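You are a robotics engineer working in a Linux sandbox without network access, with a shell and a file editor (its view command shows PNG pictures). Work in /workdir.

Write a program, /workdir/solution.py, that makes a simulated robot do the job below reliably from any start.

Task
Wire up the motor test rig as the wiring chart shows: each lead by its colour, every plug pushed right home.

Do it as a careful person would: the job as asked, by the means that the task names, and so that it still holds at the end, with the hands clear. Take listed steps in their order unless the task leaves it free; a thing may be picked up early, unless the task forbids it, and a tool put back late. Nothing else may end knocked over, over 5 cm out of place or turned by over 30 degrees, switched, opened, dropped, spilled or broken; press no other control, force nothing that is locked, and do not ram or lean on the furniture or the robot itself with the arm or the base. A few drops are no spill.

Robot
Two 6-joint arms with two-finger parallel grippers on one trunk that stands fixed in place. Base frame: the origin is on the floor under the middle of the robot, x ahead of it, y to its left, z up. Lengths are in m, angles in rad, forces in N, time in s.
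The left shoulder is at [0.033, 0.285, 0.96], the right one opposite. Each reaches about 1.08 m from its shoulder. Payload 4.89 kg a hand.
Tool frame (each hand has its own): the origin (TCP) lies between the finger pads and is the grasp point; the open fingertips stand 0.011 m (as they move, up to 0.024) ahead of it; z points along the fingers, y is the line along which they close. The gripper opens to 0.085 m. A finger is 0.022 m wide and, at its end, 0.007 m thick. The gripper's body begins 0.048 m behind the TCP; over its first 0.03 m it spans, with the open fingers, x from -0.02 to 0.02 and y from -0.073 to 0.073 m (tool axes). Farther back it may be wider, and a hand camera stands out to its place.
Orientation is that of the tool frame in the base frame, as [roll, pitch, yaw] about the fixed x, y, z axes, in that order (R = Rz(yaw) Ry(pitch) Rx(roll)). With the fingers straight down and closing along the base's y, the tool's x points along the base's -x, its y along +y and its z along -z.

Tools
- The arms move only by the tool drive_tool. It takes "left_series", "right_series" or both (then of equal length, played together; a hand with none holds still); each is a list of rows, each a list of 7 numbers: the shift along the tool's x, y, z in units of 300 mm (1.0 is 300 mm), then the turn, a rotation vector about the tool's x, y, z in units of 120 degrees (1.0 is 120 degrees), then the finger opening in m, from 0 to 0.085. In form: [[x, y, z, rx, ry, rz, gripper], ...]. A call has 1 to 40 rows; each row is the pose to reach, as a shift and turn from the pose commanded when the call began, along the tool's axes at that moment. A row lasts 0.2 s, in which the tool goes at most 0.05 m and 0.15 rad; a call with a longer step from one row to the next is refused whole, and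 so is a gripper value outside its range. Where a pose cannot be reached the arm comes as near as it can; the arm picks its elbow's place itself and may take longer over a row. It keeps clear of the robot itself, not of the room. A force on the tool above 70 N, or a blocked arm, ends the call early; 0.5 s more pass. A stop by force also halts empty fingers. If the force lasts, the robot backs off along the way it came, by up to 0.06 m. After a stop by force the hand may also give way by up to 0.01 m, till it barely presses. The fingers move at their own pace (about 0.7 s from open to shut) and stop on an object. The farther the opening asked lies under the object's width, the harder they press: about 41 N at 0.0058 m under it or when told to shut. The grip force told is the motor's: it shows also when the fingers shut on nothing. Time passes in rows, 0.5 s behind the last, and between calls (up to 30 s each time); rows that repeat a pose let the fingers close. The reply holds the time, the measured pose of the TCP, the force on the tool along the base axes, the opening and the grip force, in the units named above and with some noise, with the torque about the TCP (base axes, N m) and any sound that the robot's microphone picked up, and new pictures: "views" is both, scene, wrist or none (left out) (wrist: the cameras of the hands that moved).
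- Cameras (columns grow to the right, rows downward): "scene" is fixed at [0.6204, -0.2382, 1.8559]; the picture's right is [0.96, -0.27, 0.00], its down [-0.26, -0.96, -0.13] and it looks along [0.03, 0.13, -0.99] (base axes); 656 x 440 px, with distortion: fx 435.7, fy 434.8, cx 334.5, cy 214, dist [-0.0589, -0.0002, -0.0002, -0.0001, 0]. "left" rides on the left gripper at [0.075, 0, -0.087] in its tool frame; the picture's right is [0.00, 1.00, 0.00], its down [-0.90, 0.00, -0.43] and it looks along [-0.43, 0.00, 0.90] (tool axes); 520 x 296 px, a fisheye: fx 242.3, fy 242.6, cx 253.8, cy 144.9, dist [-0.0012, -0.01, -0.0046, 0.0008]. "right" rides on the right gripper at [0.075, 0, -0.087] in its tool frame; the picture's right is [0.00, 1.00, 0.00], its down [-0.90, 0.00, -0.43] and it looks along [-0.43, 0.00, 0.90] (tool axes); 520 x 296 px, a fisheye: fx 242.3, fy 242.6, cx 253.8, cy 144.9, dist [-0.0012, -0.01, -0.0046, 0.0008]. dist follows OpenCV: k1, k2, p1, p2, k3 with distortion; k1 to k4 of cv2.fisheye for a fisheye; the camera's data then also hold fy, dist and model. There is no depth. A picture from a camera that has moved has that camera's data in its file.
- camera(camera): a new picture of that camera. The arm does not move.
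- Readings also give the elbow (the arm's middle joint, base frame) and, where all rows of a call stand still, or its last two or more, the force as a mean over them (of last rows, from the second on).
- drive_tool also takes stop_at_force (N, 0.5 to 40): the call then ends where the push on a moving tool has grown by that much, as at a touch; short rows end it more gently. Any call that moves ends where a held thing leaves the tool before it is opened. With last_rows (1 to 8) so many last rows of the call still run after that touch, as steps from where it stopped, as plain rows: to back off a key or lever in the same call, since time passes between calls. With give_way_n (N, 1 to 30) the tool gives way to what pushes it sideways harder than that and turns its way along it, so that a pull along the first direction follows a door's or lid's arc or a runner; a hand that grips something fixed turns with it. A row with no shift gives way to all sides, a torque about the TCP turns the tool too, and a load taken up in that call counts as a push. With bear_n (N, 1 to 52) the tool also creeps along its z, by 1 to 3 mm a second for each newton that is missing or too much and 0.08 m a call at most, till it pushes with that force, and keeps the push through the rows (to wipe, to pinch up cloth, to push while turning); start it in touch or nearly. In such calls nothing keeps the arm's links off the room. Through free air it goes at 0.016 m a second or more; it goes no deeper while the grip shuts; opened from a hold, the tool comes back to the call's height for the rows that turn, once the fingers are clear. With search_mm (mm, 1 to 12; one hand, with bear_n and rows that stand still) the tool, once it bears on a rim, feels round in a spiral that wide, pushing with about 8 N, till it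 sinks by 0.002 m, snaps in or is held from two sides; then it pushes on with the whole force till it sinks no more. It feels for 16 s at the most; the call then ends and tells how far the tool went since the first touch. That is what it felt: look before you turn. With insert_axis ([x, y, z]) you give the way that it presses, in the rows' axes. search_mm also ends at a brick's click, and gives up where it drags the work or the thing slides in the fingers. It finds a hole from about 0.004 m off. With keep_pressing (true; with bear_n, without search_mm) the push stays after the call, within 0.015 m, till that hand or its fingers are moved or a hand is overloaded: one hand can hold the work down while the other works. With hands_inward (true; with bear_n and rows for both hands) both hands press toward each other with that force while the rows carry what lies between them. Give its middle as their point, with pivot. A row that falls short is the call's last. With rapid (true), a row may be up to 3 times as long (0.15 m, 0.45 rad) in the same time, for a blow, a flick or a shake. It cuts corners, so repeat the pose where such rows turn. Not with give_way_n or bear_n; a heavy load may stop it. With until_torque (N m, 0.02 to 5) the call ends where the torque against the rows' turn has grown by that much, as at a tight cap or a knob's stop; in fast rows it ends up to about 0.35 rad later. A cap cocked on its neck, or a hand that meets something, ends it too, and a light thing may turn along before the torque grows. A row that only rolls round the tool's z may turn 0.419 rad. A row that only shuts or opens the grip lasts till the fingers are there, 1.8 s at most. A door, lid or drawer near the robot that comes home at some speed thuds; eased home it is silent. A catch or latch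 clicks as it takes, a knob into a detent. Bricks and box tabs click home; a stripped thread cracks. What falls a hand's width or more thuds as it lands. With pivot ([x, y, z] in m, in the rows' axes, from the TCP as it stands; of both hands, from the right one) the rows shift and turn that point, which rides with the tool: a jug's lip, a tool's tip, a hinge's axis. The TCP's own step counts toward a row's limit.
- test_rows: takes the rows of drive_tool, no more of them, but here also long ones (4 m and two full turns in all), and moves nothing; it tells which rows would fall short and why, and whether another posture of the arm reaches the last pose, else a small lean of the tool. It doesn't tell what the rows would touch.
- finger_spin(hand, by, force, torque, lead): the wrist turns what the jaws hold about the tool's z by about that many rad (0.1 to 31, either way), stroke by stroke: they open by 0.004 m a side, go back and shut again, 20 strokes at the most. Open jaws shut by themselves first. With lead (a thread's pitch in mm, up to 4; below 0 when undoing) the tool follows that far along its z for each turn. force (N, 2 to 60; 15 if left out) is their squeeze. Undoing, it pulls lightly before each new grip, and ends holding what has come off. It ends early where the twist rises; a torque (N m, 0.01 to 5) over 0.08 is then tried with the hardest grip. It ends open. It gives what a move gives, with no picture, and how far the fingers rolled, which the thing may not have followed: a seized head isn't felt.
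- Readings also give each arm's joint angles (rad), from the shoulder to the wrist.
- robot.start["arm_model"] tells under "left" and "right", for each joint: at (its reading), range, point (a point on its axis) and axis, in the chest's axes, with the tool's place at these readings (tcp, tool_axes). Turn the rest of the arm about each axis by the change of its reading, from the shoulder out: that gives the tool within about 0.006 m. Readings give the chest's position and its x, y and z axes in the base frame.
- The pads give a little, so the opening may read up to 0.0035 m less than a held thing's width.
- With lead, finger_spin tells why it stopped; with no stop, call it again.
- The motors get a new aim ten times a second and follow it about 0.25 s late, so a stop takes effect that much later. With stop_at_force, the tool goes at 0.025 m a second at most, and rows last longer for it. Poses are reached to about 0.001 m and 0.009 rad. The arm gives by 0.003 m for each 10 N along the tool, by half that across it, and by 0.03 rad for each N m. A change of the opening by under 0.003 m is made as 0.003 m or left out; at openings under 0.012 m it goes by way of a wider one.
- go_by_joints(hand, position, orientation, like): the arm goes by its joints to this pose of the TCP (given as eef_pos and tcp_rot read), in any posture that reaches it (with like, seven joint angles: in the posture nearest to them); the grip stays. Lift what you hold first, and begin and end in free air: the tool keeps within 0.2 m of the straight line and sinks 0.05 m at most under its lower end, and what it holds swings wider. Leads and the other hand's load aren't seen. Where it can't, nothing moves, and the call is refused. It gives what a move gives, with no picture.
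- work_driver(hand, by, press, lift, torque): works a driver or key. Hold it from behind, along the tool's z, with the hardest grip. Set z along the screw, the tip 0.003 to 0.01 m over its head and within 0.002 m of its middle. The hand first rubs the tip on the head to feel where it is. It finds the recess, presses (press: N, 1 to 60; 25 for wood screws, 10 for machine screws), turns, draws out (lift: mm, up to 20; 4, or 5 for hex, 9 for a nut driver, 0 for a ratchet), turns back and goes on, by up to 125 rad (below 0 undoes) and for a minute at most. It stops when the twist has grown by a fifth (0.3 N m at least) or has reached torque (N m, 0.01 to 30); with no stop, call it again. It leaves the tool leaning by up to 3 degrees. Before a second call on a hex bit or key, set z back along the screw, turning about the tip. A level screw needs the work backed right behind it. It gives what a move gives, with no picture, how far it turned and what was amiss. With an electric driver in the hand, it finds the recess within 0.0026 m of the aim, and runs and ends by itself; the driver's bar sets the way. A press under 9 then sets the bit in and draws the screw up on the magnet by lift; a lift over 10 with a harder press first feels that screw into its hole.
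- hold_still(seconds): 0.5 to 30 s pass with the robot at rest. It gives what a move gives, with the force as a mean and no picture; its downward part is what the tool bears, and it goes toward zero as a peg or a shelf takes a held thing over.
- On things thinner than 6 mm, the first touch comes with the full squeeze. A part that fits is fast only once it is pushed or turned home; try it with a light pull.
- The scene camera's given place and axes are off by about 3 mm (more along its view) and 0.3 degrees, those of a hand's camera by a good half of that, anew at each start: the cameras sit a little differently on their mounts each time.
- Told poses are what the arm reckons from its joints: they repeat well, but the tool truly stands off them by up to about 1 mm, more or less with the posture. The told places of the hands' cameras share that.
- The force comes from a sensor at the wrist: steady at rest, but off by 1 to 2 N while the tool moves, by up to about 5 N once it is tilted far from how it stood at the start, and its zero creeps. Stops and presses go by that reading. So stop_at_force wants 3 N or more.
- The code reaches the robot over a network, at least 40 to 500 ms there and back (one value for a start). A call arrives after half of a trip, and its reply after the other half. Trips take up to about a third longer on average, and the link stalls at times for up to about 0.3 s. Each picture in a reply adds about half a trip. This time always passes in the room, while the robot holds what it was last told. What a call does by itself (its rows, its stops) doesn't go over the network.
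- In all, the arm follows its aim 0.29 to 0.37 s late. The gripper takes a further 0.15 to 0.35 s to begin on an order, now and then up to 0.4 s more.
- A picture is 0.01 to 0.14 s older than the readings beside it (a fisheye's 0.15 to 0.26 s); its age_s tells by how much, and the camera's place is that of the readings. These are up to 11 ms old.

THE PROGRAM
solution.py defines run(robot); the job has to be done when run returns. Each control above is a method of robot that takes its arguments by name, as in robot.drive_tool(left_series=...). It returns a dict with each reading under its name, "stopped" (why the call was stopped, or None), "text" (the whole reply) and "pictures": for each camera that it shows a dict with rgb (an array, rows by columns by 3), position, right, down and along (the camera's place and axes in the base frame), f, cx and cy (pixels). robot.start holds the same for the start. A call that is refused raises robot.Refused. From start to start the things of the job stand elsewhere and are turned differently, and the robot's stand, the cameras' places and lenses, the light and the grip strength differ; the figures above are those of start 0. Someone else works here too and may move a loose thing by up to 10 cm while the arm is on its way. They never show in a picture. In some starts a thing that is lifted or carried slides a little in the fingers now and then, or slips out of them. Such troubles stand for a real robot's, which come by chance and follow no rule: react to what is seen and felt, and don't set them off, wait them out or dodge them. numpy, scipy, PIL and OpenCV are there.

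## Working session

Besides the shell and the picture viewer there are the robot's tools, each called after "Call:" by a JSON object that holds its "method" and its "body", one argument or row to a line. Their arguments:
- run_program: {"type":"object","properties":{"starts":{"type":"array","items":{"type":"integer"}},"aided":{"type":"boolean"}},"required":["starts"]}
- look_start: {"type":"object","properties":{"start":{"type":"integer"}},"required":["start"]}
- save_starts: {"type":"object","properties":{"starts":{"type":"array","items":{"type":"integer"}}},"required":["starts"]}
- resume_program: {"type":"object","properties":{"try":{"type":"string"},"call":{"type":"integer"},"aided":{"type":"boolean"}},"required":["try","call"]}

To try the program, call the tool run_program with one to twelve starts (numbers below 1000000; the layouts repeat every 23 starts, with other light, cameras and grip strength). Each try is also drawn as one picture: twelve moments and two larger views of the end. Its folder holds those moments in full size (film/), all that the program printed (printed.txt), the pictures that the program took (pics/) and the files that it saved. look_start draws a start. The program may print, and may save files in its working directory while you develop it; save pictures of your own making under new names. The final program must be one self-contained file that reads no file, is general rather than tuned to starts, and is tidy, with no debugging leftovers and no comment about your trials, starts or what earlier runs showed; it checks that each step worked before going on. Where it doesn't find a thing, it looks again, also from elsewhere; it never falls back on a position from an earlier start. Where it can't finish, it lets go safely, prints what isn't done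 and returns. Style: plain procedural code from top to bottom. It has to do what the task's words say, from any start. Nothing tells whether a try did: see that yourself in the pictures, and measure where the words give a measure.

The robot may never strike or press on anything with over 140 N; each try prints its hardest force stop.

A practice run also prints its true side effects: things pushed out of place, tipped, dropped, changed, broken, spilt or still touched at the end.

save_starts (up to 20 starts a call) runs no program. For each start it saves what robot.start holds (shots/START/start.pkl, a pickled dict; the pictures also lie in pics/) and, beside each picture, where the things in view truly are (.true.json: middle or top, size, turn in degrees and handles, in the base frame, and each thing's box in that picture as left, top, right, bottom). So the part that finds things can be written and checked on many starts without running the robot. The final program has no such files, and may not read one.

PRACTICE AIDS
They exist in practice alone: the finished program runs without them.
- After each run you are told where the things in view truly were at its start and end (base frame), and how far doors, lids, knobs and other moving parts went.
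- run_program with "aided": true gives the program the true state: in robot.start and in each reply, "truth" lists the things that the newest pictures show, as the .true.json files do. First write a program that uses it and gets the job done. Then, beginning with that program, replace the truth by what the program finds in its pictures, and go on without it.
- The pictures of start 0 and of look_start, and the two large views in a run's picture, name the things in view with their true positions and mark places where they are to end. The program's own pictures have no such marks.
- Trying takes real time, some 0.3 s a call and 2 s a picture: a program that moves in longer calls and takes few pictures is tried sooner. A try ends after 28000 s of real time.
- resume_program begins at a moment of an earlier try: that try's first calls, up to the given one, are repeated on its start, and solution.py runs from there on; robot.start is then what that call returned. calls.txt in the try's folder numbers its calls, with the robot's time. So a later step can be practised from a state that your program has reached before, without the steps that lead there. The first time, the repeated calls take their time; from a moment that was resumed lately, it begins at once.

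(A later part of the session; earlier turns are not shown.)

```bash
cd /workdir && ls && wc -l src/*.py && cat build.sh mkexp.sh && cat src/f_job.py
```

```text
__pycache__
base.py
brief.py
build.sh
calib.py
cam.py
data.py
e1.py
e2.py
e3.py
e4.py
e5.py
fm.py
fo.py
fpre.py
fw.py
mkexp.sh
mkstress.sh
mont.py
odd.py
off.py
pics
pk.py
plug.py
pv.py
rig.py
rigs.pkl
runs
shots
solution.py
src
src_v2
src_v3
src_v4
src_v5
src_v6
src_v7
src_v8
src_v9
start0
stats.py
sub.py
t1.py
t10.py
t11.py
t12.py
t13.py
t14.py
t15.py
t16.py
t17.py
t18.py
t19.py
t19b.py
t2.py
t20.py
t21.py
t22.py
t23.py
t24.py
t25.py
t26.py
t27.py
t28.py
t29.py
t3.py
t30.py
t31.py
t32.py
t33.py
t34.py
t35.py
t36.py
t37.py
t38.py
t39.py
t4.py
t40.py
t41.py
t42.py
t43.py
t44.py
t45.py
t46.py
t47.py
t48.py
t49.py
t5.py
t50.py
t51.py
t52.py
t53.py
t54.py
t55.py
t56.py
t57.py
t6.py
t7.py
t8.py
t9.py
tmp
  163 src/a_head.py
  121 src/b_arm.py
  183 src/c_see.py
  289 src/d_plug.py
   68 src/e_plan.py
  620 src/f_job.py
   71 src/z_dev.py
 1515 total
#!/bin/bash
cd /workdir
if [ "$1" = final ]; then cat src/[a-y]_*.py | grep -Ev '^\s*(note|report)\(' | sed -e :a -e '/^\n*$/{$d;N;ba' -e '}' > solution.py; else cat src/[a-z]_*.py > solution.py; fi
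python3 -m py_compile solution.py
#!/bin/bash
# mkexp.sh RUN PLUGGED ROUNDS
cd /workdir
( cat src/[a-z]_*.py tmp/exp.py; echo "PLUGGED=$2"; echo "NROUNDS=$3"; echo "array=np.array"; grep "^rig" runs/$1/log.txt | sed 's/^rig /PRESET = /; s/} {/}, {/' ) > solution.py; python3 -m py_compile solution.py
# ---------------------------------------------------------------- looking round

def facing_rig(w, along, back, up, lean):
    return before_rig(w.rig, along, back, up), tool_axes(w.rig[3], lean)


def raised(w, hand, up=0.16):
    """The hand's pose, lifted to this height above the bench if it is lower."""
    pose = w.aim[hand]
    return shifted(pose, max(0, up - from_rig(w.rig, pose[0])[2]) * UP)


def go_to(w, hand, pose):
    """Bring this hand, ajar, to a pose in free air, and the other one out of its way."""
    other = HANDS[hand == 'left']
    aside = facing_rig(w, {'left': -0.12, 'right': 0.6}[other], 0.33, 0.33, 0)
    there = drive(w, {hand: [raised(w, hand, 0.12), pose], other: [aside]}, {hand: AJAR})
    if there:
        settle(w, hand, pose)
    return there


def look_along_rig(w):
    pics = {hand: [] for hand in HANDS}
    for alongs in ((0.05, 0.39), (0.21, 0.55)):
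        drive(w, {hand: [facing_rig(w, along, 0.07, 0.13, 0.45)] for hand, along in zip(HANDS, alongs)})
        for hand in HANDS:
            pics[hand].append(look(w, hand))
    return pics


def locate_rig(w):
    """Find the rig, and measure it with each hand's own camera."""
    for x, y, z, lean in ((0.66, 0.2, 1.0, 0.55), (0.55, 0.3, 1.1, 0.6), (0.72, 0.17, 1.02, 0.3)):
        drive(w, {hand: [(np.array([x, SIDE[hand] * y, z]), tool_axes(0, lean))] for hand in HANDS})
        far = {hand: look(w, hand) for hand in HANDS}
        w.rig = guess_rig(list(far.values()))
        if w.rig is None:
            continue
        near = look_along_rig(w)
        for hand in HANDS:
            error = mount_error([far[hand], *near[hand]])
            w.mount[hand] += error
            for pic in (far[hand], *near[hand]):
                pic['position'] = pic['position'] + pic['tool'][1] @ error
            rough = fit_rig([far[hand]], w.rig)
            w.rigs[hand] = fit_rig(near[hand], w.rig if rough is None else rough)
        if all(rig is not None for rig in w.rigs.values()):
            w.rig = np.mean(list(w.rigs.values()), axis=0)
            return True
    return False


def read_chart(w):
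    """Read which lead goes to each socket."""
    votes = Counter()
    for alongs, back, up in (((0.16, 0.44), 0.0, 0.27), ((0.05, 0.33), 0.0, 0.27), ((0.25, 0.53), 0.0, 0.27),
                             ((0.1, 0.4), 0.08, 0.25), ((0.2, 0.5), 0.08, 0.3)):
        drive(w, {hand: [raised(w, hand, 0.2), facing_rig(w, along, back, up, 0.9)]
                  for hand, along in zip(HANDS, alongs)})
        for hand in HANDS:
            votes += wire_rows(look(w, hand), w.rig)
        note('chart', votes)
        for wiring, count in votes.most_common(1):
            if count >= max(8, 0.8 * sum(votes.values())):
                w.wiring = wiring
                return True
    return False


def survey(w, turn):
    """Both hands' pictures of the bench from above; each turn has its own places."""
    apart, back, up, lean = ((0.2, 0.13, 0.27, -0.1), (0.3, 0.2, 0.24, 0.05), (0.14, 0.08, 0.24, -0.1))[turn % 3]
    drive(w, {hand: [raised(w, hand), facing_rig(w, 0.3 - SIDE[hand] * apart, back, up, lean)] for hand in HANDS},
          {hand: WIDE for hand in HANDS})
    return [hide(look(w, hand), w.rig, w.plugged) for hand in HANDS]


# ---------------------------------------------------------------- taking a plug

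def grasp_pose(w, hand, plug, lean, ahead=0.0, aside=0.0, up=0.0):
    """The tool's pose with its fingertips just over the bench, on both sides of this plug."""
    R = tool_axes(plug[3], lean)
    bench = w.rigs[hand][2] - SOCKET_HEIGHT
    tip = np.r_[plug[:2], bench + 0.0012 + 0.011 * abs(np.sin(lean))] + axes_of(plug[3]) @ [ahead - 0.002, aside, up]
    return tip - tip_reach(2 * HALF_WIDTH) * R[:, 2], R


def in_the_way(cords, lean, ahead, aside, width):
    """Whether fingers so far apart meet these cords as they come down so far ahead of a plug's middle and aside."""
    x, slope = cords[:, 0] + 0.002 - ahead, cords[:, 2] * np.tan(lean)
    return np.sum((x < 0.012 - np.minimum(slope, 0)) & (x > -0.012 - np.maximum(slope, 0))
                  & (np.abs(cords[:, 1] - aside) < width / 2 + 0.0096)) > 2


def way_in(w, hand, plug, cords, leans, width=AJAR):
    """How the fingers get down to this plug: (lean, ahead, aside, shut), or None.

    They come down at the nearest place that is free of cords; if there is none for them when open, then shut.
    """
    hanging = cords[cords[:, 2] > 0.011]
    entries = sorted(ENTRIES, key=lambda entry: np.abs(entry) @ [1, 1.5] + 0.002 * (entry[0] < 0))
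    leans = [lean for lean in leans if has_room(w, grasp_pose(w, hand, plug, lean))]
    for shut, lean in product((False, True), leans):
        free = (entry for entry in entries if (not in_the_way(hanging, lean, *entry, 0) if shut
                                               else not entry[1] and not in_the_way(cords, lean, *entry, width)))
        for ahead, aside in islice(free, 6):
            poses = [grasp_pose(w, hand, plug, lean, *at) for at in ((ahead, aside), (-0.012, 0))]
            if all(has_room(w, pose) for pose in poses) and can_reach(w, hand, *poses):
                return lean, ahead, aside, shut
    return None


def best_hand(w, index, plug):
    """The hand that is best placed for this plug and socket, and the leans that suit both; none may."""
    options = []
    for hand in HANDS:
        at_socket = {lean: ease(w, hand, facing_rig(w, RING_PLACES[index], 0.022, 0.072, lean)) for lean in PLUG_LEANS}
        leans = [lean for lean in PLUG_LEANS if at_socket[lean] > 0.4 and abs(plug[3]) <= MOST_YAW
                 and way_in(w, hand, plug, NO_CORDS, [lean])]
        comfort = min(at_socket[leans[0]], ease(w, hand, grasp_pose(w, hand, plug, leans[0]))) if leans else 0
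        options.append((comfort, hand, leans))
    return max(options)[1:]


def come_down(w, hand, pose):
    return (move(w, hand, shifted(pose, 0.04 * UP), shifted(pose, 0.02 * UP), step=0.02, hold=0)
            and move(w, hand, pose, step=0.003, stop_at_force=7))


def straddle(w, hand, plug, way, width, top):
    """Bring the fingers, so far apart, down on both sides of a plug or cord so high. Tells whether they got there.

    Cords that cross it are swept off along it. Those that hang over or beside it are spread by coming in shut.
    """
    lean, ahead, aside, shut = way
    w.grip[hand] = 0 if shut else width
    if shut:
        come_down(w, hand, grasp_pose(w, hand, plug, lean, ahead, aside, top))
        if aside and not move(w, hand, grasp_pose(w, hand, plug, lean, ahead, 0, top), step=0.004, stop_at_force=5):
            return False
        set_grip(w, hand, width)
        move(w, hand, grasp_pose(w, hand, plug, lean, ahead), step=0.003, stop_at_force=7)
    else:
        come_down(w, hand, grasp_pose(w, hand, plug, lean, ahead))
    short = w.aim[hand][0][2] - grasp_pose(w, hand, plug, lean)[0][2]
    note('short', round(short, 4))
    sweep = [grasp_pose(w, hand, plug, lean, x, 0, short) for x in (-0.006 * np.sign(ahead), 0)]
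    return short < 0.0055 and (not ahead or move(w, hand, *sweep, step=0.004, stop_at_force=5))


def go_up(w, hand):
    set_grip(w, hand, AJAR)
    move(w, hand, raised(w, hand, 0.12))


def holds_plug(w, hand):
    """Whether the fingers are shut on a plug, by its flats or by its edges."""
    return any(abs(opening(w, hand) - width) < 0.001 for width in (2 * HALF_WIDTH, 2.8 * HALF_WIDTH))


def shut_on_plug(w, hand):
    """Shut the fingers on the plug between them, unless a light touch finds a cord at its side."""
    set_grip(w, hand, 2 * HALF_WIDTH + 0.001)
    note('touch', opening(w, hand))
    if opening(w, hand) < 2 * HALF_WIDTH + 0.0023 or holds_plug(w, hand):
        set_grip(w, hand, 0)
    return holds_plug(w, hand)


def free_pin(w, hand, plug, cords):
    """Draw the held plug back if its pin lies under these cords, or may lie under the plugs in the rig.

    Tells whether it is held level; it is not if its pin has lain on the rig's base board.
    """
    along, back, _ = from_rig(w.rig, placed(plug, np.array([HALF_LENGTH + PIN, 0, 0])))
    over = (cords[:, 0] < HALF_LENGTH + PIN + 0.005) & (np.abs(cords[:, 1]) < 0.016)
    note('free', over.sum(), back.round(3))
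    if over.sum() > 2 or back < 0.055:
        out = heading(plug[3])[0] + heading(w.rig[3])[0]
        move(w, hand, shifted(w.aim[hand], 0.002 * UP - 0.028 * out / np.linalg.norm(out)), step=0.004, stop_at_force=5)
    return not (back < 0.012 and BOARD_SPAN[0] < along < BOARD_SPAN[1])


def take(w, hand, colour, plug, leans, pics):
    """Take this plug by its sides. Tells 'held', 'blocked' or 'missed'."""
    if not go_to(w, hand, shifted(grasp_pose(w, hand, plug, leans[0]), 0.1 * UP)):
        return 'blocked'
    high = hide(look(w, hand), w.rig, w.plugged)
    seen, overlap = fit_plug([high], colour, plug, [0.01, 0.01, 0.001, 0.3, 0.01])
    report(w, 'high', hand, colour, seen, overlap)
    if overlap < 0.55 or np.linalg.norm(seen[:3] - plug[:3]) > 0.008:
        return 'missed'
    plug = np.r_[seen[:2], w.rigs[hand][2] - SOCKET_HEIGHT + HALF_WIDTH, seen[3], 0]
    cords = cords_near([high, *pics], colour, plug)
    way = way_in(w, hand, plug, cords, leans)
    note('way', way and np.round(way, 3).tolist(), len(cords))
    if way is None or not straddle(w, hand, plug, way, AJAR, 2 * HALF_WIDTH):
        return 'blocked'
    low = look(w, hand)
    seen, overlap = fit_plug([low], colour, plug, [0.01, 0.01, 0.0001, 0.3, 0.003])
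    report(w, 'down', hand, colour, seen, overlap)
    seen = seen if overlap > 0.7 else plug
    note('off', (axes_of(plug[3]).T @ (seen[:3] - plug[:3])).round(4), entangled(low, colour, seen))
    if overlap < 0.25 or np.linalg.norm(seen[:3] - plug[:3]) > 0.006:
        return 'missed'
    if entangled(low, colour, seen) or not shut_on_plug(w, hand):
        return 'blocked'
    p, R = tool_pose(w, hand)
    middle = seen[:3] + (opening(w, hand) / 2 - HALF_WIDTH) * UP
    w.held = R.T @ (middle - p) * [1, 0, 1], yaw_and_lean(R)[1]
    level = free_pin(w, hand, plug, cords[cords[:, 0] > way[1] + 0.01])
    return 'held' if level and holds_plug(w, hand) else 'missed'


def tool_for(w, plug):
    """The tool's pose that puts the held plug at this pose."""
    offset, lean = w.held
    R = tool_axes(plug[3], lean)
    return plug[:3] - R @ offset, R


def held_plug(w, hand):
    p, R = tool_pose(w, hand)
    yaw, lean = yaw_and_lean(R)
    return np.r_[p + R @ w.held[0], yaw, lean - w.held[1]]


# ---------------------------------------------------------------- plugging in

def carry(w, hand, index):
    """Bring the held plug over all the cords to before its socket."""
    rig, start = w.rigs[hand], w.aim[hand]
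    lifted = shifted(start, 0.095 * UP)
    near = tool_for(w, in_socket(rig, index, -0.012))
    over = shifted(tool_for(w, in_socket(rig, index, -0.03)), 0.05 * UP)
    tethered = any(w.wiring[i] == w.wiring[index] for i in w.plugged)
    guard = {'stop_at_force': 12} if tethered else {}
    if not move(w, hand, lifted, over, near, step=0.02, **guard):
        if holds_plug(w, hand):
            put_down(w, hand, start)
        return False
    settle(w, hand, near)
    return holds_plug(w, hand)


def sits_right(w, hand, colour):
    """Whether the held plug has about kept its place in the fingers; a small slide along them is allowed for."""
    expected = held_plug(w, hand)
    seen, overlap = fit_plug([look(w, hand)], colour, expected, [0.01, 0.001, 0.0002, 0.02, 0.005])
    report(w, 'front', hand, colour, seen, overlap)
    if overlap < 0.75:
        return True
    ahead = heading(expected[3])[0]
    slide = (seen[:3] - expected[:3]) @ ahead
    w.held = w.held[0] + tool_pose(w, hand)[1].T @ (slide * ahead), w.held[1]
    return abs(slide) < 0.0065


def depth(w, hand):
    """How deep the held plug's pin stands behind the rig's face."""
    return HALF_LENGTH + PIN - from_rig(w.rigs[hand], held_plug(w, hand)[:3])[1]


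def push(w, hand, to, newtons):
    """Push the held plug straight on to this depth, or till it resists so much. Tells whether it went all the way."""
    ahead = heading(w.rigs[hand][3])[0]
    free = move(w, hand, shifted(w.aim[hand], (to - depth(w, hand)) * ahead), step=0.0015, stop_at_force=newtons)
    note('push', to, newtons, free, 'depth', round(depth(w, hand) * 1000, 1), force(w, hand).round(1), w.sounds)
    if free and np.linalg.norm(force(w, hand)) > 12:
        move(w, hand, tool_pose(w, hand))
    elif not free and to > PIN:
        # The hand gives way after a stop, and takes the plug back with it.
        move(w, hand, shifted(w.aim[hand], 0.003 * ahead), step=0.0015)
    return free


def reckon_slant(w, hand):
    """Work out how the plug sits in the fingers from the height at which its tip has found the hole.

    One with its tip too low has rested on its front edge; one with its tip too high has turned about its middle.
    """
    p, R = tool_pose(w, hand)
    plug = held_plug(w, hand)
    tip = placed(plug, np.array([HALF_LENGTH + PIN, 0, 0]))
    high = w.rigs[hand][2] - tip[2]
    slant = np.clip(high / (PIN + HALF_LENGTH * (high > 0)), -0.3, 0.3)
    middle = tip + high * UP - (HALF_LENGTH + PIN) * axes_of(plug[3], plug[4] + slant)[:, 0]
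    w.held = R.T @ (middle - p), w.held[1] - slant
    note('slant', round(high, 4), round(slant, 3))


def feel_in(w, hand, index):
    """Get the pin half way into the socket before it. One that sticks at its mouth is drawn back and levelled."""
    rig = w.rigs[hand]
    ahead = heading(rig[3])[0]
    for _ in range(3):
        push(w, hand, 0.011, 10)
< truncated lines 418-454 >
... AJAR)
        view = shifted(w.aim[hand], 0.06 * UP)
        move(w, hand, view, step=0.02)
        gap = gap_at(look(w, hand), w.wiring[index], w.rigs[hand], index)
        report(w, f'gap {gap}', hand, w.wiring[index], in_socket(w.rigs[hand], index), 0)
        if gap is None:
            w.views[index] = []
            return 'snap' in w.sounds or newtons > 30
        if gap < 0.003 and ('snap' in w.sounds or newtons > 30):
            w.views[index] = [(hand, view, gap + 0.0006)]
            return True
        if newtons == forces[-1] or not grip_at_rig(w, hand, index, gap):
            break
    return False


def inspect(w, index):
    """Look at a socket from close by, and push home a plug that stands out. Tells 'home', 'pushed' or 'open'."""
    others = [(HANDS[int(RING_PLACES[index] > 0.3)], facing_rig(w, RING_PLACES[index] + aside, back, 0.135, 0.25), -1)
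              for aside, back in ((0, 0.025), (-0.03, 0.05), (0.03, 0.0))]
    for hand, pose, limit in w.views.pop(index, []) + others:
        go_to(w, hand, pose)
        gap = gap_at(look(w, hand), w.wiring[index], w.rigs[hand], index)
        report(w, f'inspect {index} {gap} {limit}', hand, w.wiring[index], in_socket(w.rigs[hand], index), 0)
        if gap is not None and gap < limit:
            w.views[index] = [(hand, pose, limit)]
            return 'home'
        if gap is not None:
            home = grip_at_rig(w, hand, index, gap) and push_home(w, hand, index, (38, 40))
            give_back(w, hand, index, [])
            return 'pushed' if home else 'open'
    return 'open'


def check_plugs(w):
    """Inspect all the plugs in the rig; after one has been pushed, the others again."""
    w.sounds.discard('pop')
    pushed = set()
    for _ in range(3):
        states = {index: inspect(w, index) for index in sorted(w.plugged - pushed)}
        w.plugged -= {index for index, state in states.items() if state == 'open'}
        pushed = {index for index, state in states.items() if state == 'pushed'}
        if not pushed:
            return


# ---------------------------------------------------------------- making room

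def good_places(w, room, index, points):
    """How well a loose plug for this socket would lie at these points: clear of cords and rig, and near the socket."""
    along, back, _ = from_rig(w.rig, points)
    return (np.minimum(room_at(w, room, points), 0.04) - 0.15 * np.maximum(np.abs(along - RING_PLACES[index]), 0.1)
            - 0.4 * np.maximum(np.abs(back - 0.15), 0.025))


def stretch(w, index, points):
    """How far these points lie from the lead's other end, where that is plugged in; else 0."""
    ends = [tail_at(w.rig, i) for i in w.plugged - {index} if w.wiring[i] == w.wiring[index]]
    return np.max([np.linalg.norm(points - end, axis=-1) for end in ends] + [0 * points[..., 0]], axis=0)


def put_down(w, hand, pose):
    move(w, hand, shifted(pose, max(0.04, w.aim[hand][0][2] - pose[0][2]) * UP), step=0.02, stop_at_force=12)
    come_down(w, hand, pose)
    go_up(w, hand)


def give_back(w, hand, index, pics):
    """Leave the socket. A plug that is still held is drawn back and laid on a free place of the bench."""
    if not holds_plug(w, hand):
        return go_up(w, hand)
    rig, lean = w.rigs[hand], w.held[1]
    places = before_rig(rig, *box(RING_PLACES[index] + np.arange(-0.1, 0.101, 0.01), np.arange(0.1, 0.2, 0.01), [0]).T)
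    score = good_places(w, room_map(w, pics, w.wiring[index]), index, places) - (stretch(w, index, places) > 0.36)
    poses = [grasp_pose(w, hand, np.r_[place, rig[3], 0], lean, up=0.002) for place in places[np.argsort(-score)]]
    out = shifted(w.aim[hand], -0.035 * heading(rig[3])[0])
    move(w, hand, out, shifted(out, 0.03 * UP), step=0.005)
    put_down(w, hand, next((pose for pose in poses if can_reach(w, hand, pose)), poses[0]))


def rate_pulls(w, index, room, leads, plug, hold, far):
    """The pulls from a hold so far along the lead from the plug, the best first: (score, hold and plug after it).

    The plug goes along with a near hold, and only trails after a far one. No finished lead may be drawn taut.
    The more tries have failed, the bolder and more varied are the pulls.
    """
    pulls = np.array([r * heading(a)[0] for r in (0.05, 0.08, 0.11, 0.14) for a in np.arange(24) * np.pi / 12])
    ends, arm = hold[:3] + pulls, plug[:3] - hold[:3]
    trailing = (arm - pulls) * np.minimum(1, np.linalg.norm(arm) / np.linalg.norm(arm - pulls, axis=1))[:, None]
    places = ends + arm + (trailing - arm) * np.clip((far - 0.06) / 0.05, 0, 1)
    along, back, _ = from_rig(w.rig, ends)
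    farthest = BENCH_DEPTH + np.interp(w.tries[index], [1, 5], [-0.04, 0.04])
    fit = ((back > 0.09) & (back < farthest) & (along > -0.1) & (along < 0.7)
           & (from_rig(w.rig, places)[1] < 0.2) & (np.linalg.norm(places - plug[:3], axis=1) > 0.04)
           & (pulls @ arm < 0.25 * far * np.linalg.norm(pulls, axis=1) + 1e-6)
           & (stretch(w, index, ends) <= max(stretch(w, index, hold[:3]), CORD_LENGTH - 0.04 - far)))
    way = hold[:3] + np.linspace(0.1, 1, 20)[:, None, None] * pulls
    for apart, length in leads if w.tries[index] < 12 else []:
        fit &= (room_at(w, apart, way).min(axis=0) > 0.016) | (room_at(w, length, ends) < CORD_LENGTH - 0.07)
    hanging = (room_at(w, room, way) < 0.014) & (from_rig(w.rig, way)[1] < 0.16)
    whim = 0.002 * min(w.tries[index], 6) * (w.chance.normal() + w.chance.normal(size=len(ends)))
    scores = (good_places(w, room, index, places) + np.interp(room_at(w, room, hold[:3]), [0.012, 0.021], [0, 0.04])
              - 0.15 * far - 0.02 * hanging.any(axis=0) - 0.25 * np.maximum(back - 0.2, 0) + whim)
    return [(scores[k], np.r_[ends[k], hold[3:]], np.r_[places[k], plug[3:]]) for k in np.argsort(-scores) if fit[k]]


def plan_tug(w, index, plug, pics, by_its_body):
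    """How to pull this plug to a better place: the hand, its hold, its way in and the shift; or None.

    The hold is on its cord, on its body, or on its pin where that points outward.
    Other cords round the hold are heeded once the pictures include a close one.
    """
    colour = w.wiring[index]
    cord = trace_cord(pics, colour, plug, 50)
    room = room_map(w, pics, colour, np.r_[np.linspace(2 * plug[:3] - cord[0], cord[0], 8), cord])
    holds = [(plug, 0.0)] if by_its_body else []
    if abs(plug[3]) > MOST_YAW:
        holds.append((np.r_[placed(plug, np.array([HALF_LENGTH + 0.014, 0, 0])), wrap(plug[3] + np.pi), 0], 0.0))
    for k in range(3, len(cord) - 2, 2):
        x, y, _ = cord[k - 2] - cord[k + 2]
        if on_bench(w.rig, cord[k]):
            holds.append((np.r_[cord[k, :2], plug[2], np.arctan(y / (x + 1e-9)), 0], 0.031 + k * LINK))
    leads = finished_leads(w, pics)
    rated = [(hold, rate_pulls(w, index, room, leads, plug, hold, far)) for hold, far in holds]
    for hold, options in sorted((r for r in rated if r[1]), key=lambda r: -r[1][0][0]):
        cords = cords_near(pics, colour, hold) if len(pics) > len(HANDS) else NO_CORDS
        ways = [(hand, way_in(w, hand, hold, cords, CORD_LEANS, AJAR if hold is plug else NARROW)) for hand in HANDS]
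        ways = [(ease(w, hand, grasp_pose(w, hand, hold, way[0])) - abs(way[0]), hand, way)
                for hand, way in ways if way]
        for (_, hand, way), (_, end, after) in product(sorted(ways)[::-1], options[:16]):
            path = [grasp_pose(w, hand, pose, way[0]) for pose in np.linspace(hold, end, 5)]
            if (all(has_room(w, pose) for pose in path) and can_reach(w, hand, path[-1])
                    and (w.tries[index] % 3 == 2 or best_hand(w, index, after)[1])):
                note('tug', hand, way[0], hold.round(3), end.round(3), 'after', after.round(3), len(cord), np.round(way, 3))
                return hand, hold, way, end[:3] - hold[:3]
    return None


def pinch(w, hand, hold, way, width=NARROW, top=0.009):
    """Shut the very fingertips on a cord or plug that lies on the bench, and raise it a little."""
    if not straddle(w, hand, hold, way, width, top):
        return False
    start = w.aim[hand]
    move(w, hand, shifted(start, -0.004 * UP), step=0.0006, stop_at_force=4)
    held = shut_on_plug(w, hand) if width > NARROW else set_grip(w, hand, 0) and opening(w, hand) < HALF_WIDTH
    note('cord', opening(w, hand))
    return held and move(w, hand, shifted(start, 0.005 * UP), step=0.004, hold=0, stop_at_force=5)


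def draw_out(w, index, plug, pics, by_its_body=False):
    """Pull a plug that cannot be taken where it lies to a better place."""
    for closer in (True, False):
        tug = plan_tug(w, index, plug, pics, by_its_body)
        if tug is None:
            return
        hand, hold, way, pull = tug
        if not go_to(w, hand, grasp_pose(w, hand, hold, way[0], up=0.1)):
            return
        if closer:
            pics = [hide(look(w, hand), w.rig, w.plugged), *pics]
    if pinch(w, hand, hold, way, *((AJAR, 2 * HALF_WIDTH) if hold is plug else ())):
        move(w, hand, shifted(w.aim[hand], pull), step=0.004, stop_at_force=5)
        set_grip(w, hand, AJAR)
        # Cords that the fingers have swept along would rise with them: draw back from these.
        move(w, hand, shifted(w.aim[hand], 0.014 * UP), shifted(w.aim[hand], 0.05 * UP - 0.5 * pull), step=0.01)
    go_up(w, hand)


def turn_round(w, index, plug, pics):
    """Take a plug that points away from the rig from its pin's side, and lay it down pointing along the rig."""
    colour = w.wiring[index]
    side = 1 if w.wiring.index(colour) < index else -1
    hold = plug - [0, 0, 0, np.pi * np.sign(plug[3]), 0]
    end = np.r_[before_rig(w.rig, from_rig(w.rig, plug[:3])[0] + 0.04 * side, 0.16, 0), w.rig[3] + 1.9 * side, 0]
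    hand = max(HANDS, key=lambda hand: min(ease(w, hand, grasp_pose(w, hand, at, 0)) for at in (hold, end)))
    way = way_in(w, hand, hold, NO_CORDS, CORD_LEANS)
    if not way or not go_to(w, hand, grasp_pose(w, hand, hold, way[0], up=0.1)):
        return
    cords = cords_near([hide(look(w, hand), w.rig, w.plugged), *pics], colour, plug) * [-1, -1, 1]
    way = way_in(w, hand, hold, cords, CORD_LEANS)
    note('turn', hand, way)
    if way and pinch(w, hand, hold, way, AJAR, 2 * HALF_WIDTH):
        path = [grasp_pose(w, hand, at, way[0], up=up) for at, up in ((hold, 0.07), (end, 0.07), (end, 0.003))]
        move(w, hand, *path, step=0.01, stop_at_force=5)
    go_up(w, hand)


def haul_up(w, colour, hold):
    """Lift a lead that hangs over the bench's edge till its plug is clear of it, and lay it along the bench."""
    along = from_rig(w.rig, hold[:3])[0]
    hand, side = HANDS[int(along > 0.3)], 1 if along < 0.3 else -1
    if not go_to(w, hand, grasp_pose(w, hand, hold, 0, up=0.1)):
        return
    holds = [hold, *edge_crossings(w, [look(w, hand)], colour)]
    hold = min(holds[1:] or holds, key=lambda other: np.linalg.norm(other[:3] - hold[:3]))
    note('haul', hold.round(3))
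    if pinch(w, hand, hold, (0, 0, 0, False)):
        path = [(before_rig(w.rig, along + side * aside, back, up), tool_axes(w.rig[3] + side * yaw, 0))
                for aside, back, up, yaw in ((0, 0.21, 0.14, 0), (0.03, 0.13, 0.24, 0), (0.03, 0.13, 0.22, 1.7),
                                             (-0.06, 0.14, 0.04, 1.7))]
        if not move(w, hand, *path, step=0.01, stop_at_force=5):
            move(w, hand, path[-1], step=0.01, stop_at_force=5)
    go_up(w, hand)


def seek(w, index):
    """Find a plug that does not show on the bench: it is in its socket, or where its cord goes out of sight."""
    if inspect(w, index) != 'open':
        w.plugged.add(index)
        return
    colour = w.wiring[index]
    pics = survey(w, w.tries[index] % 2)
    crossings = edge_crossings(w, pics, colour)
    ends = [end for end in cord_ends(w, pics, colour) if not 0 < stretch(w, index, end[:3]) < 0.07]
    note('ends', np.round(ends, 3).tolist(), 'crossings', np.round(crossings, 3).tolist())
    if len(crossings) % 2:
        haul_up(w, colour, crossings[w.chance.integers(len(crossings))])
    elif ends:
        draw_out(w, index, ends[w.chance.integers(min(len(ends), 1 + w.tries[index]))], pics)


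# ---------------------------------------------------------------- the job

def connect(w, index, plug, pics):
    """One try at bringing this plug into this socket."""
    colour = w.wiring[index]
    if abs(plug[3]) > MOST_YAW and w.tries[index] % 3 < 2:
        return turn_round(w, index, plug, pics)
    hand, leans = best_hand(w, index, plug)
    result = take(w, hand, colour, plug, leans, pics) if leans else 'blocked'
    note('take', result, leans)
    if result != 'held':
        go_up(w, hand)
        if result == 'blocked' or w.tries[index] % 3 == 2:
            draw_out(w, index, plug, pics, by_its_body=not leans and abs(plug[3]) < 1.5 and w.tries[index] % 2 == 0)
        return
    if carry(w, hand, index) and sits_right(w, hand, colour) and feel_in(w, hand, index) and push_home(w, hand, index):
        w.plugged.add(index)
    else:
        give_back(w, hand, index, pics)


def wire_up(w):
    """Fill the sockets one by one, till a last look finds every plug home."""
    setbacks = 0
    for _ in range(ROUNDS):
        pics = survey(w, setbacks)
        waiting = open_sockets(w)
        plugs = pair_up(w, {colour: loose_plugs(pics, colour, w.rig) for colour in {w.wiring[i] for i in waiting}})
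        note('ROUND', _, 'missing', set(waiting) - set(plugs), 'tries', dict(w.tries))
        if plugs:
            index = next_socket(w, plugs)
            note('socket', index, w.wiring[index], plugs[index].round(3))
            connect(w, index, plugs[index], pics)
            w.tries[index] += 1
        elif setbacks % 3 == 2:
            index = min(waiting, key=lambda i: w.tries[i])
            seek(w, index)
            w.tries[index] += 1
        setbacks = setbacks + 1 if open_sockets(w) == waiting else 0
        if not open_sockets(w) or 'pop' in w.sounds:
            check_plugs(w)
        if not open_sockets(w):
            return


def run(robot):
    w = SimpleNamespace(robot=robot, now=robot.start, rig=None, rigs={}, wiring=None, plugged=set(), tries=Counter(),
                        held=None, sounds=set(), views={}, chance=np.random.default_rng(0),
                        grip={hand: WIDE for hand in HANDS}, mount={hand: np.zeros(3) for hand in HANDS})
    w.aim = {hand: tool_pose(w, hand) for hand in HANDS}
    if not locate_rig(w):
        print('Nothing is wired: the rig was not found.')
        return
    note('rig', w.rigs, w.mount)
    if not read_chart(w):
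        print('Nothing is wired: the chart could not be read.')
        return
    wire_up(w)
    drive(w, {hand: [raised(w, hand, 0.28)] for hand in HANDS}, {hand: WIDE for hand in HANDS})
    for index in open_sockets(w):
        print(f'Not done: socket {index + 1} from the left lacks its {w.wiring[index]} plug.')
    if not open_sockets(w):
        print('All ten plugs are home.')
```

```bash
cd /workdir && sed -n 250,325p src/f_job.py; cat tmp/exp.py; cat src/z_dev.py
```

```text
    seen, overlap = fit_plug([look(w, hand)], colour, expected, [0.01, 0.001, 0.0002, 0.02, 0.005])
    report(w, 'front', hand, colour, seen, overlap)
    if overlap < 0.75:
        return True
    ahead = heading(expected[3])[0]
    slide = (seen[:3] - expected[:3]) @ ahead
    w.held = w.held[0] + tool_pose(w, hand)[1].T @ (slide * ahead), w.held[1]
    return abs(slide) < 0.0065


def depth(w, hand):
    """How deep the held plug's pin stands behind the rig's face."""
    return HALF_LENGTH + PIN - from_rig(w.rigs[hand], held_plug(w, hand)[:3])[1]


def push(w, hand, to, newtons):
    """Push the held plug straight on to this depth, or till it resists so much. Tells whether it went all the way."""
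    ahead = heading(w.rigs[hand][3])[0]
    free = move(w, hand, shifted(w.aim[hand], (to - depth(w, hand)) * ahead), step=0.0015, stop_at_force=newtons)
    note('push', to, newtons, free, 'depth', round(depth(w, hand) * 1000, 1), force(w, hand).round(1), w.sounds)
    if free and np.linalg.norm(force(w, hand)) > 12:
        move(w, hand, tool_pose(w, hand))
    elif not free and to > PIN:
        # The hand gives way after a stop, and takes the plug back with it.
        move(w, hand, shifted(w.aim[hand], 0.003 * ahead), step=0.0015)
    return free


def reckon_slant(w, hand):
    """Work out how the plug sits in the fingers from the height at which its tip has found the hole.

    One with its tip too low has rested on its front edge; one with its tip too high has turned about its middle.
    """
    p, R = tool_pose(w, hand)
    plug = held_plug(w, hand)
    tip = placed(plug, np.array([HALF_LENGTH + PIN, 0, 0]))
    high = w.rigs[hand][2] - tip[2]
    slant = np.clip(high / (PIN + HALF_LENGTH * (high > 0)), -0.3, 0.3)
    middle = tip + high * UP - (HALF_LENGTH + PIN) * axes_of(plug[3], plug[4] + slant)[:, 0]
    w.held = R.T @ (middle - p), w.held[1] - slant
    note('slant', round(high, 4), round(slant, 3))


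def feel_in(w, hand, index):
    """Get the pin half way into the socket before it. One that sticks at its mouth is drawn back and levelled."""
    rig = w.rigs[hand]
    ahead = heading(rig[3])[0]
    for _ in range(3):
        push(w, hand, 0.011, 10)
        if not -0.004 < depth(w, hand) < 0.009:
            return depth(w, hand) > 0
        move(w, hand, w.aim[hand], bear_n=10, search_mm=5, insert_axis=(w.aim[hand][1].T @ ahead).tolist())
        w.aim[hand] = tool_pose(w, hand)
        note('searched', round(depth(w, hand) * 1000, 1), force(w, hand).round(1))
        if depth(w, hand) > 0.011:
            return move(w, hand, tool_for(w, in_socket(rig, index, depth(w, hand))))
        if depth(w, hand) < 0.003:
            return False
        reckon_slant(w, hand)
        near = tool_for(w, in_socket(rig, index, -0.008))
        move(w, hand, shifted(w.aim[hand], -0.016 * ahead), near, step=0.005)
        settle(w, hand, near)
    return False


def grip_at_rig(w, hand, index, gap):
    """Take a plug that stands out of its socket by this gap."""
    lean = PLUG_LEANS[0]
    w.held = tool_axes(0, lean).T @ [0.002, 0, 0.002] + [0, 0, tip_reach(2 * HALF_WIDTH)], lean
    pose = tool_for(w, in_socket(w.rigs[hand], index, PIN - gap))
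    return (go_to(w, hand, shifted(pose, 0.05 * UP)) and come_down(w, hand, pose)
            and set_grip(w, hand, 0) and holds_plug(w, hand))


def push_home(w, hand, index, forces=(28, 38)):
    """Push the held plug till it snaps home, let go, and look. One that still stands out is taken again.


def locate_rig(w):
    array = np.array
    w.rigs, w.mount = PRESET
    w.rig = np.mean(list(w.rigs.values()), axis=0)
    return True


def read_chart(w):
    w.wiring = tuple('yellow red red black green yellow blue blue black green'.split())
    return True


def wire_up(w, _wire_up=wire_up):
    w.plugged = set(PLUGGED)
    global check_plugs, ROUNDS
    check_plugs = lambda w: None
    ROUNDS = NROUNDS
    _wire_up(w)
import pickle, time, traceback
ROUNDS = 30
_look, _run, _drive = look, run, drive
DEV = SimpleNamespace(n=0, truth=[], log=None, t=time.time())
np.set_printoptions(suppress=True, linewidth=250)


def note(*a):
    if DEV.log is None: DEV.log = open('log.txt', 'w')
    print(*a, file=DEV.log, flush=True)


class Tap:
    def __init__(self, robot):
        self.r, self.start, self.Refused, self.calls = robot, robot.start, robot.Refused, 0
    def __getattr__(self, name):
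        def call(**kw):
            out = getattr(self.r, name)(**kw)
            self.calls += 1
            if name == 'camera': DEV.truth = out.get('truth') or []
            extra = [l for l in out['text'].split('\n') if any(k in l for k in ('sound', 'heard', 'click', 'thud', 'short', 'microphone'))]
            if extra: note('      TEXT', extra, repr(out.get('heard')))
            return out
        return call


def drive(w, paths, grips=None, **kw):
    want = {h: p[-1] for h, p in paths.items()}
    ok = _drive(w, paths, grips, **kw)
    text = f"      c{w.robot.calls} t{w.now['clock']:.1f}"
    for h in paths:
        p, R = tool_pose(w, h)
        text += f" {h[0]} {p.round(3)} e{((p - want[h][0]) * 1000).round(1)} r{(Rotation.from_matrix(R @ want[h][1].T).as_rotvec() * 1000).round(0)} F{force(w, h).round(0)} w{opening(w, h):.4f}"
    note(text, '' if ok else w.now['stopped'][:90])
    return ok


def true_plugs(colour=None):
    out = []
    for t in DEV.truth:
        if t['name'].endswith('plug') and (colour is None or t['name'].startswith(colour)):
            yaw = np.radians(t.get('yaw', 0) + 90); pitch = np.radians(90 - t.get('tilt', 90))
            out.append(np.r_[t['centre'] - 0.009 * axes_of(yaw, pitch)[:, 0], yaw, pitch])
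    return out


def look(w, hand):
    pic = _look(w, hand)
    DEV.n += 1
    pickle.dump(dict({k: v for k, v in pic.items() if k not in ('log', 'clear')}, truth=DEV.truth, hand=hand, clock=w.now['clock'],
                     rig=w.rig, rigs=w.rigs, plugged=set(w.plugged), held=w.held, call=w.robot.calls), open(f'p{DEV.n:03d}.pkl', 'wb'))
    return pic


def report(w, tag, hand, colour, plug, overlap):
    text = f"  p{DEV.n:03d} {tag} {hand[0]} {colour} {np.round(plug, 3)} ov {overlap:.2f}"
    T = true_plugs(colour)
    if T:
        t = min(T, key=lambda t: np.linalg.norm(t[:3] - plug[:3]))
        err = lambda p: np.r_[axes_of(t[3]).T @ (p[:3] - t[:3]) * 1000, np.degrees(wrap(p[3:] - t[3:]))].round(1)
        text += f' err {err(plug)}'
        if tag == 'front': text += f' held-err {err(held_plug(w, hand))}'
    note(text)


def run(robot):
    try:
        _run(Tap(robot))
    except Exception:
        note(traceback.format_exc()); print(traceback.format_exc()[-600:])
    note('real time', round(time.time() - DEV.t))
```

```bash
cd /workdir && cat src/a_head.py src/b_arm.py
```

```text
"""Wire up the motor test rig as its wiring chart shows.

The hand cameras find the row of sockets, the chart and the plugs. One plug at
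a time is taken from above by its flat sides, carried level to its socket and
pushed home; every step is checked by sight or by feel before the next.

A plug's pose is [x, y, z, yaw, pitch] of the middle of its body; the rig's is
[x, y, z, yaw] of its leftmost socket; a tool's is (position, rotation matrix).
`w` holds the robot, its last readings and all that has been found or done so far.
"""
from collections import Counter
from functools import lru_cache
from itertools import combinations, islice, permutations, product
from types import SimpleNamespace

import cv2
import numpy as np
from scipy.optimize import least_squares
from scipy.signal import find_peaks
from scipy.spatial.transform import Rotation

HANDS = ('left', 'right')
SIDE = {'left': 1, 'right': -1}
UP = np.array([0.0, 0.0, 1.0])

# The rig's make: its sockets from left to right.
RING_COLOURS = ['red', 'red', 'red', 'black', 'green', 'red', 'black', 'red', 'black', 'green']
RING_PLACES = np.array([0, 0.056, 0.147, 0.203, 0.259, 0.350, 0.406, 0.491, 0.545, 0.599])
SOCKET_HEIGHT, BOARD_SPAN = 0.0518, (-0.06, 0.65)

# The bench, measured from the rig (along, back, up). A cabinet stands at its left end and a wall at its right.
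BENCH_DEPTH, BENCH_SPAN = 0.285, (-0.21, 0.81)
CABINET_CORNER, WALL = (-0.215, 0.105, 0.135), 0.855
WRIST_ROOM = 0.08

# The leads' make. Hues are (log red/green, log green/blue) against the bench top.
COLOURS = ['red', 'yellow', 'black', 'green', 'blue']
HUES = {'red': (1.0, -0.05), 'green': (-0.85, 0.4), 'blue': (-0.54, -0.72), 'yellow': (0.06, 1.05)}
HALF_LENGTH, HALF_WIDTH, PIN, CORD_LENGTH = 0.017, 0.007, 0.018, 0.44

# How much red, green and blue light the chart's inks take from the paper, in the order of COLOURS.
INKS = np.array([(0.25, 0.67, 0.7), (0.16, 0.28, 0.95), (0.56, 0.58, 0.59), (0.68, 0.37, 0.63), (0.76, 0.61, 0.22)])


def box(*spans):
    return np.array(list(product(*spans)), float)


def cone(*rings):
    return np.array([[x, r * np.cos(a), r * np.sin(a)] for x, r in rings for a in np.arange(8) * np.pi / 4])


# A plug's parts as the corners of convex solids, x along its pin.
BODY = np.array([corner + 0.0033 * np.sign(corner) * out / np.linalg.norm(out)
                 for corner in box((-0.0147, 0.014), (-0.0038, 0.0038), (-0.0038, 0.0038))
                 for out in box((0, 1), (0, 1), (0, 1))[1:]])
SLEEVE = cone((-0.017, 0.0054), (-0.031, 0.003))
NOSE = cone((0.019, 0.0035), (0.037, 0.0035))
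TAIL = cone((-0.032, 0.005), (-0.046, 0.011))

WIDE, AJAR, NARROW = 0.085, 0.026, 0.016

# Points all over the gripper, ajar, in its tool frame: fingers and links, body, camera, connector.
GRIPPER = np.concatenate([
    *(box(np.linspace(-1, 1, 5) * np.interp(z, [-0.013, -0.01], [0.019, 0.011]),
          np.linspace(-1, 1, 13) * np.interp(z, [-0.047, -0.013, -0.01, 0.011, 0.023],
                                             [0.073, 0.046, 0.028, 0.028, 0.021]), [z])
      for z in np.arange(0.0234, -0.1, -0.006)),
    box(np.linspace(-0.04, 0.04, 7), np.linspace(-0.045, 0.045, 7), np.arange(-0.078, -0.18, -0.01)),
    box(np.linspace(0.05, 0.095, 4), np.linspace(-0.025, 0.025, 5), (-0.107, -0.087, -0.07)),
    box((-0.07, -0.055), (-0.02, 0, 0.02), (-0.135, -0.115, -0.095))])

PLUG_LEANS, CORD_LEANS = (0.25, 0.45, 0.1, 0.6), (0.0, 0.25, -0.25, 0.45, -0.45, 0.6, -0.6)
MOST_YAW = 2.3
NO_CORDS = np.zeros((0, 3))
ENTRIES = box(np.arange(-6, 7) * 0.004, np.arange(-3, 4) * 0.008)
LINK, ROOM_CELL = 0.005, 0.003
ROUNDS = 60


# ---------------------------------------------------------------- geometry

def heading(yaw):
    """The level directions ahead and to the left of this yaw."""
    return np.array([np.cos(yaw), np.sin(yaw), 0.0]), np.array([-np.sin(yaw), np.cos(yaw), 0.0])


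def wrap(angle):
    return (angle + np.pi) % (2 * np.pi) - np.pi


def axes_of(yaw, pitch=0.0):
    """Columns: ahead (raised by pitch), left, up."""
    ahead, left = heading(yaw)
    c, s = np.cos(pitch), np.sin(pitch)
    return np.array([c * ahead + s * UP, left, c * UP - s * ahead]).T


def tool_axes(yaw, lean):
    """Fingers down and leaning ahead, the camera behind them."""
    return axes_of(yaw, lean) * [-1, 1, -1]


def tip_reach(width):
    """How far the fingertips stand ahead of the TCP at this opening."""
    return 0.011 + 0.013 * np.sqrt(max(0.0, 1 - (width / WIDE) ** 2))


def sockets_of(rig):
    return rig[:3] - np.outer(RING_PLACES, heading(rig[3])[1])


def before_rig(rig, along, back, up):
    """The point so far along the row of sockets, back from it and above the bench."""
    ahead, left = heading(rig[3])
    along, back, up = (np.asarray(v)[..., None] for v in (along, back, up))
    return rig[:3] - along * left - back * ahead + (up - SOCKET_HEIGHT) * UP


def from_rig(rig, points):
    """The reverse: along, back and up of these points."""
    ahead, left = heading(rig[3])
    return (rig[:3] - points) @ left, (rig[:3] - points) @ ahead, points[..., 2] - rig[2] + SOCKET_HEIGHT


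def in_socket(rig, index, depth=PIN):
    """The pose of a plug whose pin is so deep in this socket."""
    return np.r_[before_rig(rig, RING_PLACES[index], HALF_LENGTH + PIN - depth, SOCKET_HEIGHT), rig[3], 0]


def tail_at(rig, index):
    """Where the cord leaves the plug in this socket."""
    return before_rig(rig, RING_PLACES[index], 0.05, SOCKET_HEIGHT)


def project(pic, points):
    """Base frame points to pixels of a hand camera."""
    q = (points - pic['position']) @ pic['axes'].T
    k = pic['dist']
    rho = np.hypot(q[..., 0], q[..., 1]) + 1e-12
    t = np.minimum(np.arctan2(rho, q[..., 2]), 1.6)
    t2 = t * t
    s = t * (1 + t2 * (k[0] + t2 * (k[1] + t2 * (k[2] + t2 * k[3])))) / rho
    return np.stack([pic['f'] * q[..., 0] * s + pic['cx'], pic['fy'] * q[..., 1] * s + pic['cy']], -1)


def rays(pic, pixels):
    """Pixels of a hand camera to directions in the base frame."""
    x, y = (pixels[..., 0] - pic['cx']) / pic['f'], (pixels[..., 1] - pic['cy']) / pic['fy']
    k = pic['dist']
    t = r = np.hypot(x, y) + 1e-12
    for _ in range(8):
        t2 = t * t
        t = np.minimum(r / (1 + t2 * (k[0] + t2 * (k[1] + t2 * (k[2] + t2 * k[3])))), 1.6)
    return np.stack([x / r * np.sin(t), y / r * np.sin(t), np.cos(t)], -1) @ pic['axes']


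def sample(pic, image, points):
    """The image's values at a grid of points; zero outside the picture."""
    uv = project(pic, points).astype(np.float32)
    return cv2.remap(image, uv[..., 0], uv[..., 1], cv2.INTER_LINEAR)


# ---------------------------------------------------------------- the arms

def tool_pose(w, hand):
    return np.array(w.now[hand + '_eef_pos']), Rotation.from_euler('xyz', w.now[hand + '_tcp_rot']).as_matrix()


def opening(w, hand):
    return w.now[hand + '_gripper_width']


def force(w, hand):
    mean = w.now.get(hand + '_mean force')
    return np.array(w.now[hand + '_contact_force'] if mean is None or w.now['stopped'] else mean)


def arm_pose(w, hand, joints):
    """The tool's pose, the Jacobian and the wrist's place at these joint angles."""
    model = w.robot.start['arm_model'][hand]
    R, t = np.array(w.now['chest axes']).T, np.array(w.now['chest position'])
    points, axes = [], []
    turns = Rotation.from_rotvec(np.array(model['axis']) * (joints - model['at'])[:, None]).as_matrix()
    for point, axis, turn in zip(np.array(model['point']), model['axis'], turns):
        points.append(R @ point + t)
        axes.append(R @ axis)
        t, R = t + R @ (point - turn @ point), R @ turn
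    tcp = R @ model['tcp'] + t
    return tcp, R @ np.array(model['tool_axes']).T, np.r_[np.cross(axes, tcp - points).T, np.array(axes).T], points[4]


def near_furniture(w, points, margin=0.0):
    """Which of these points lie within this margin of the cabinet or the wall."""
    along, back, up = from_rig(w.rig, points)
    end, front, top = CABINET_CORNER
    return (along < end + margin) & (back > front - margin) & (up < top + margin) | (along > WALL - margin)


def ease(w, hand, pose):
    """How far the elbow is bent at this pose; 0 where it is out of reach or the wrist would meet the furniture."""
    model = w.robot.start['arm_model'][hand]
    joints = np.array(model['at'])
    low, high = np.array(model['range']).T
    for _ in range(50):
        p, R, J, wrist = arm_pose(w, hand, joints)
        error = np.r_[pose[0] - p, Rotation.from_matrix(pose[1] @ R.T).as_rotvec()]
        if np.abs(error).max() < 1e-3:
            return joints[3] * (abs(joints[6]) < high[6] - 0.15 and not near_furniture(w, wrist, WRIST_ROOM))
        change = J.T @ np.linalg.solve(J @ J.T + 1e-4 * np.eye(6), error)
        joints = np.clip(joints + change * min(1, 0.3 / np.abs(change).max()), low, high)
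    return 0.0


def can_reach(w, hand, *poses):
    return all(ease(w, hand, pose) > 0.4 for pose in poses)


def yaw_and_lean(R):
    return np.arctan2(-R[0, 1], R[1, 1]), np.arctan2(-R[2, 0], -R[2, 2])


def between(start, poses, step):
    """Poses a row apart. The yaw never passes through 'backwards', where the wrist's range ends."""
    out = []
    for end in poses:
        a, b = np.array(yaw_and_lean(start[1])), np.array(yaw_and_lean(end[1]))
        turn = 0.135 * min(1, step / 0.02)
        n = max(1, int(np.ceil(max(np.linalg.norm(end[0] - start[0]) / step, np.linalg.norm(b - a) / turn))))
        out += [(start[0] + (end[0] - start[0]) * t, tool_axes(*(a + (b - a) * t))) for t in np.arange(1, n) / n]
        out.append(end)
        start = end
    return out


def row_for(w, hand, pose):
    p, R = w.aim[hand]
    shift, turn = R.T @ (pose[0] - p), Rotation.from_matrix(R.T @ pose[1]).as_rotvec()
    return np.r_[shift / 0.3, turn / np.radians(120), w.grip[hand]].tolist()


def drive(w, paths, grips=None, step=0.04, hold=2, **options):
    """Lead each hand through its poses. Tells whether nothing stopped it."""
    w.grip.update(grips or {})
    series = {hand: between(w.aim[hand], poses, step) for hand, poses in paths.items()}
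    length = max(map(len, series.values())) + hold
    for first in range(0, length, 40):
        last = min(first + 40, length)
        parts = {hand: [poses[min(i, len(poses) - 1)] for i in range(first, last)] for hand, poses in series.items()}
        rows = {hand + '_series': [row_for(w, hand, pose) for pose in part] for hand, part in parts.items()}
        try:
            w.now = w.robot.drive_tool(**rows, **options)
        except w.robot.Refused:
            return False
        w.sounds |= {sound for sound in ('snap', 'pop') if sound in str(w.now.get('heard'))}
        for hand, part in parts.items():
            w.aim[hand] = tool_pose(w, hand) if w.now['stopped'] else part[-1]
        if w.now['stopped']:
            return False
    return True


def move(w, hand, *poses, grip=None, **options):
    return drive(w, {hand: poses}, None if grip is None else {hand: grip}, **options)


def shifted(pose, shift):
    return pose[0] + shift, pose[1]


def set_grip(w, hand, width):
    return move(w, hand, w.aim[hand], grip=width)


def settle(w, hand, pose):
    """After a stop the commanded pose is known only roughly: correct it by where the hand came to rest."""
    for _ in range(2):
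        p, R = tool_pose(w, hand)
        if np.linalg.norm(p - pose[0]) < 0.0009 and Rotation.from_matrix(R.T @ pose[1]).magnitude() < 0.012:
            break
        w.aim[hand] = p, R
        move(w, hand, pose)
```

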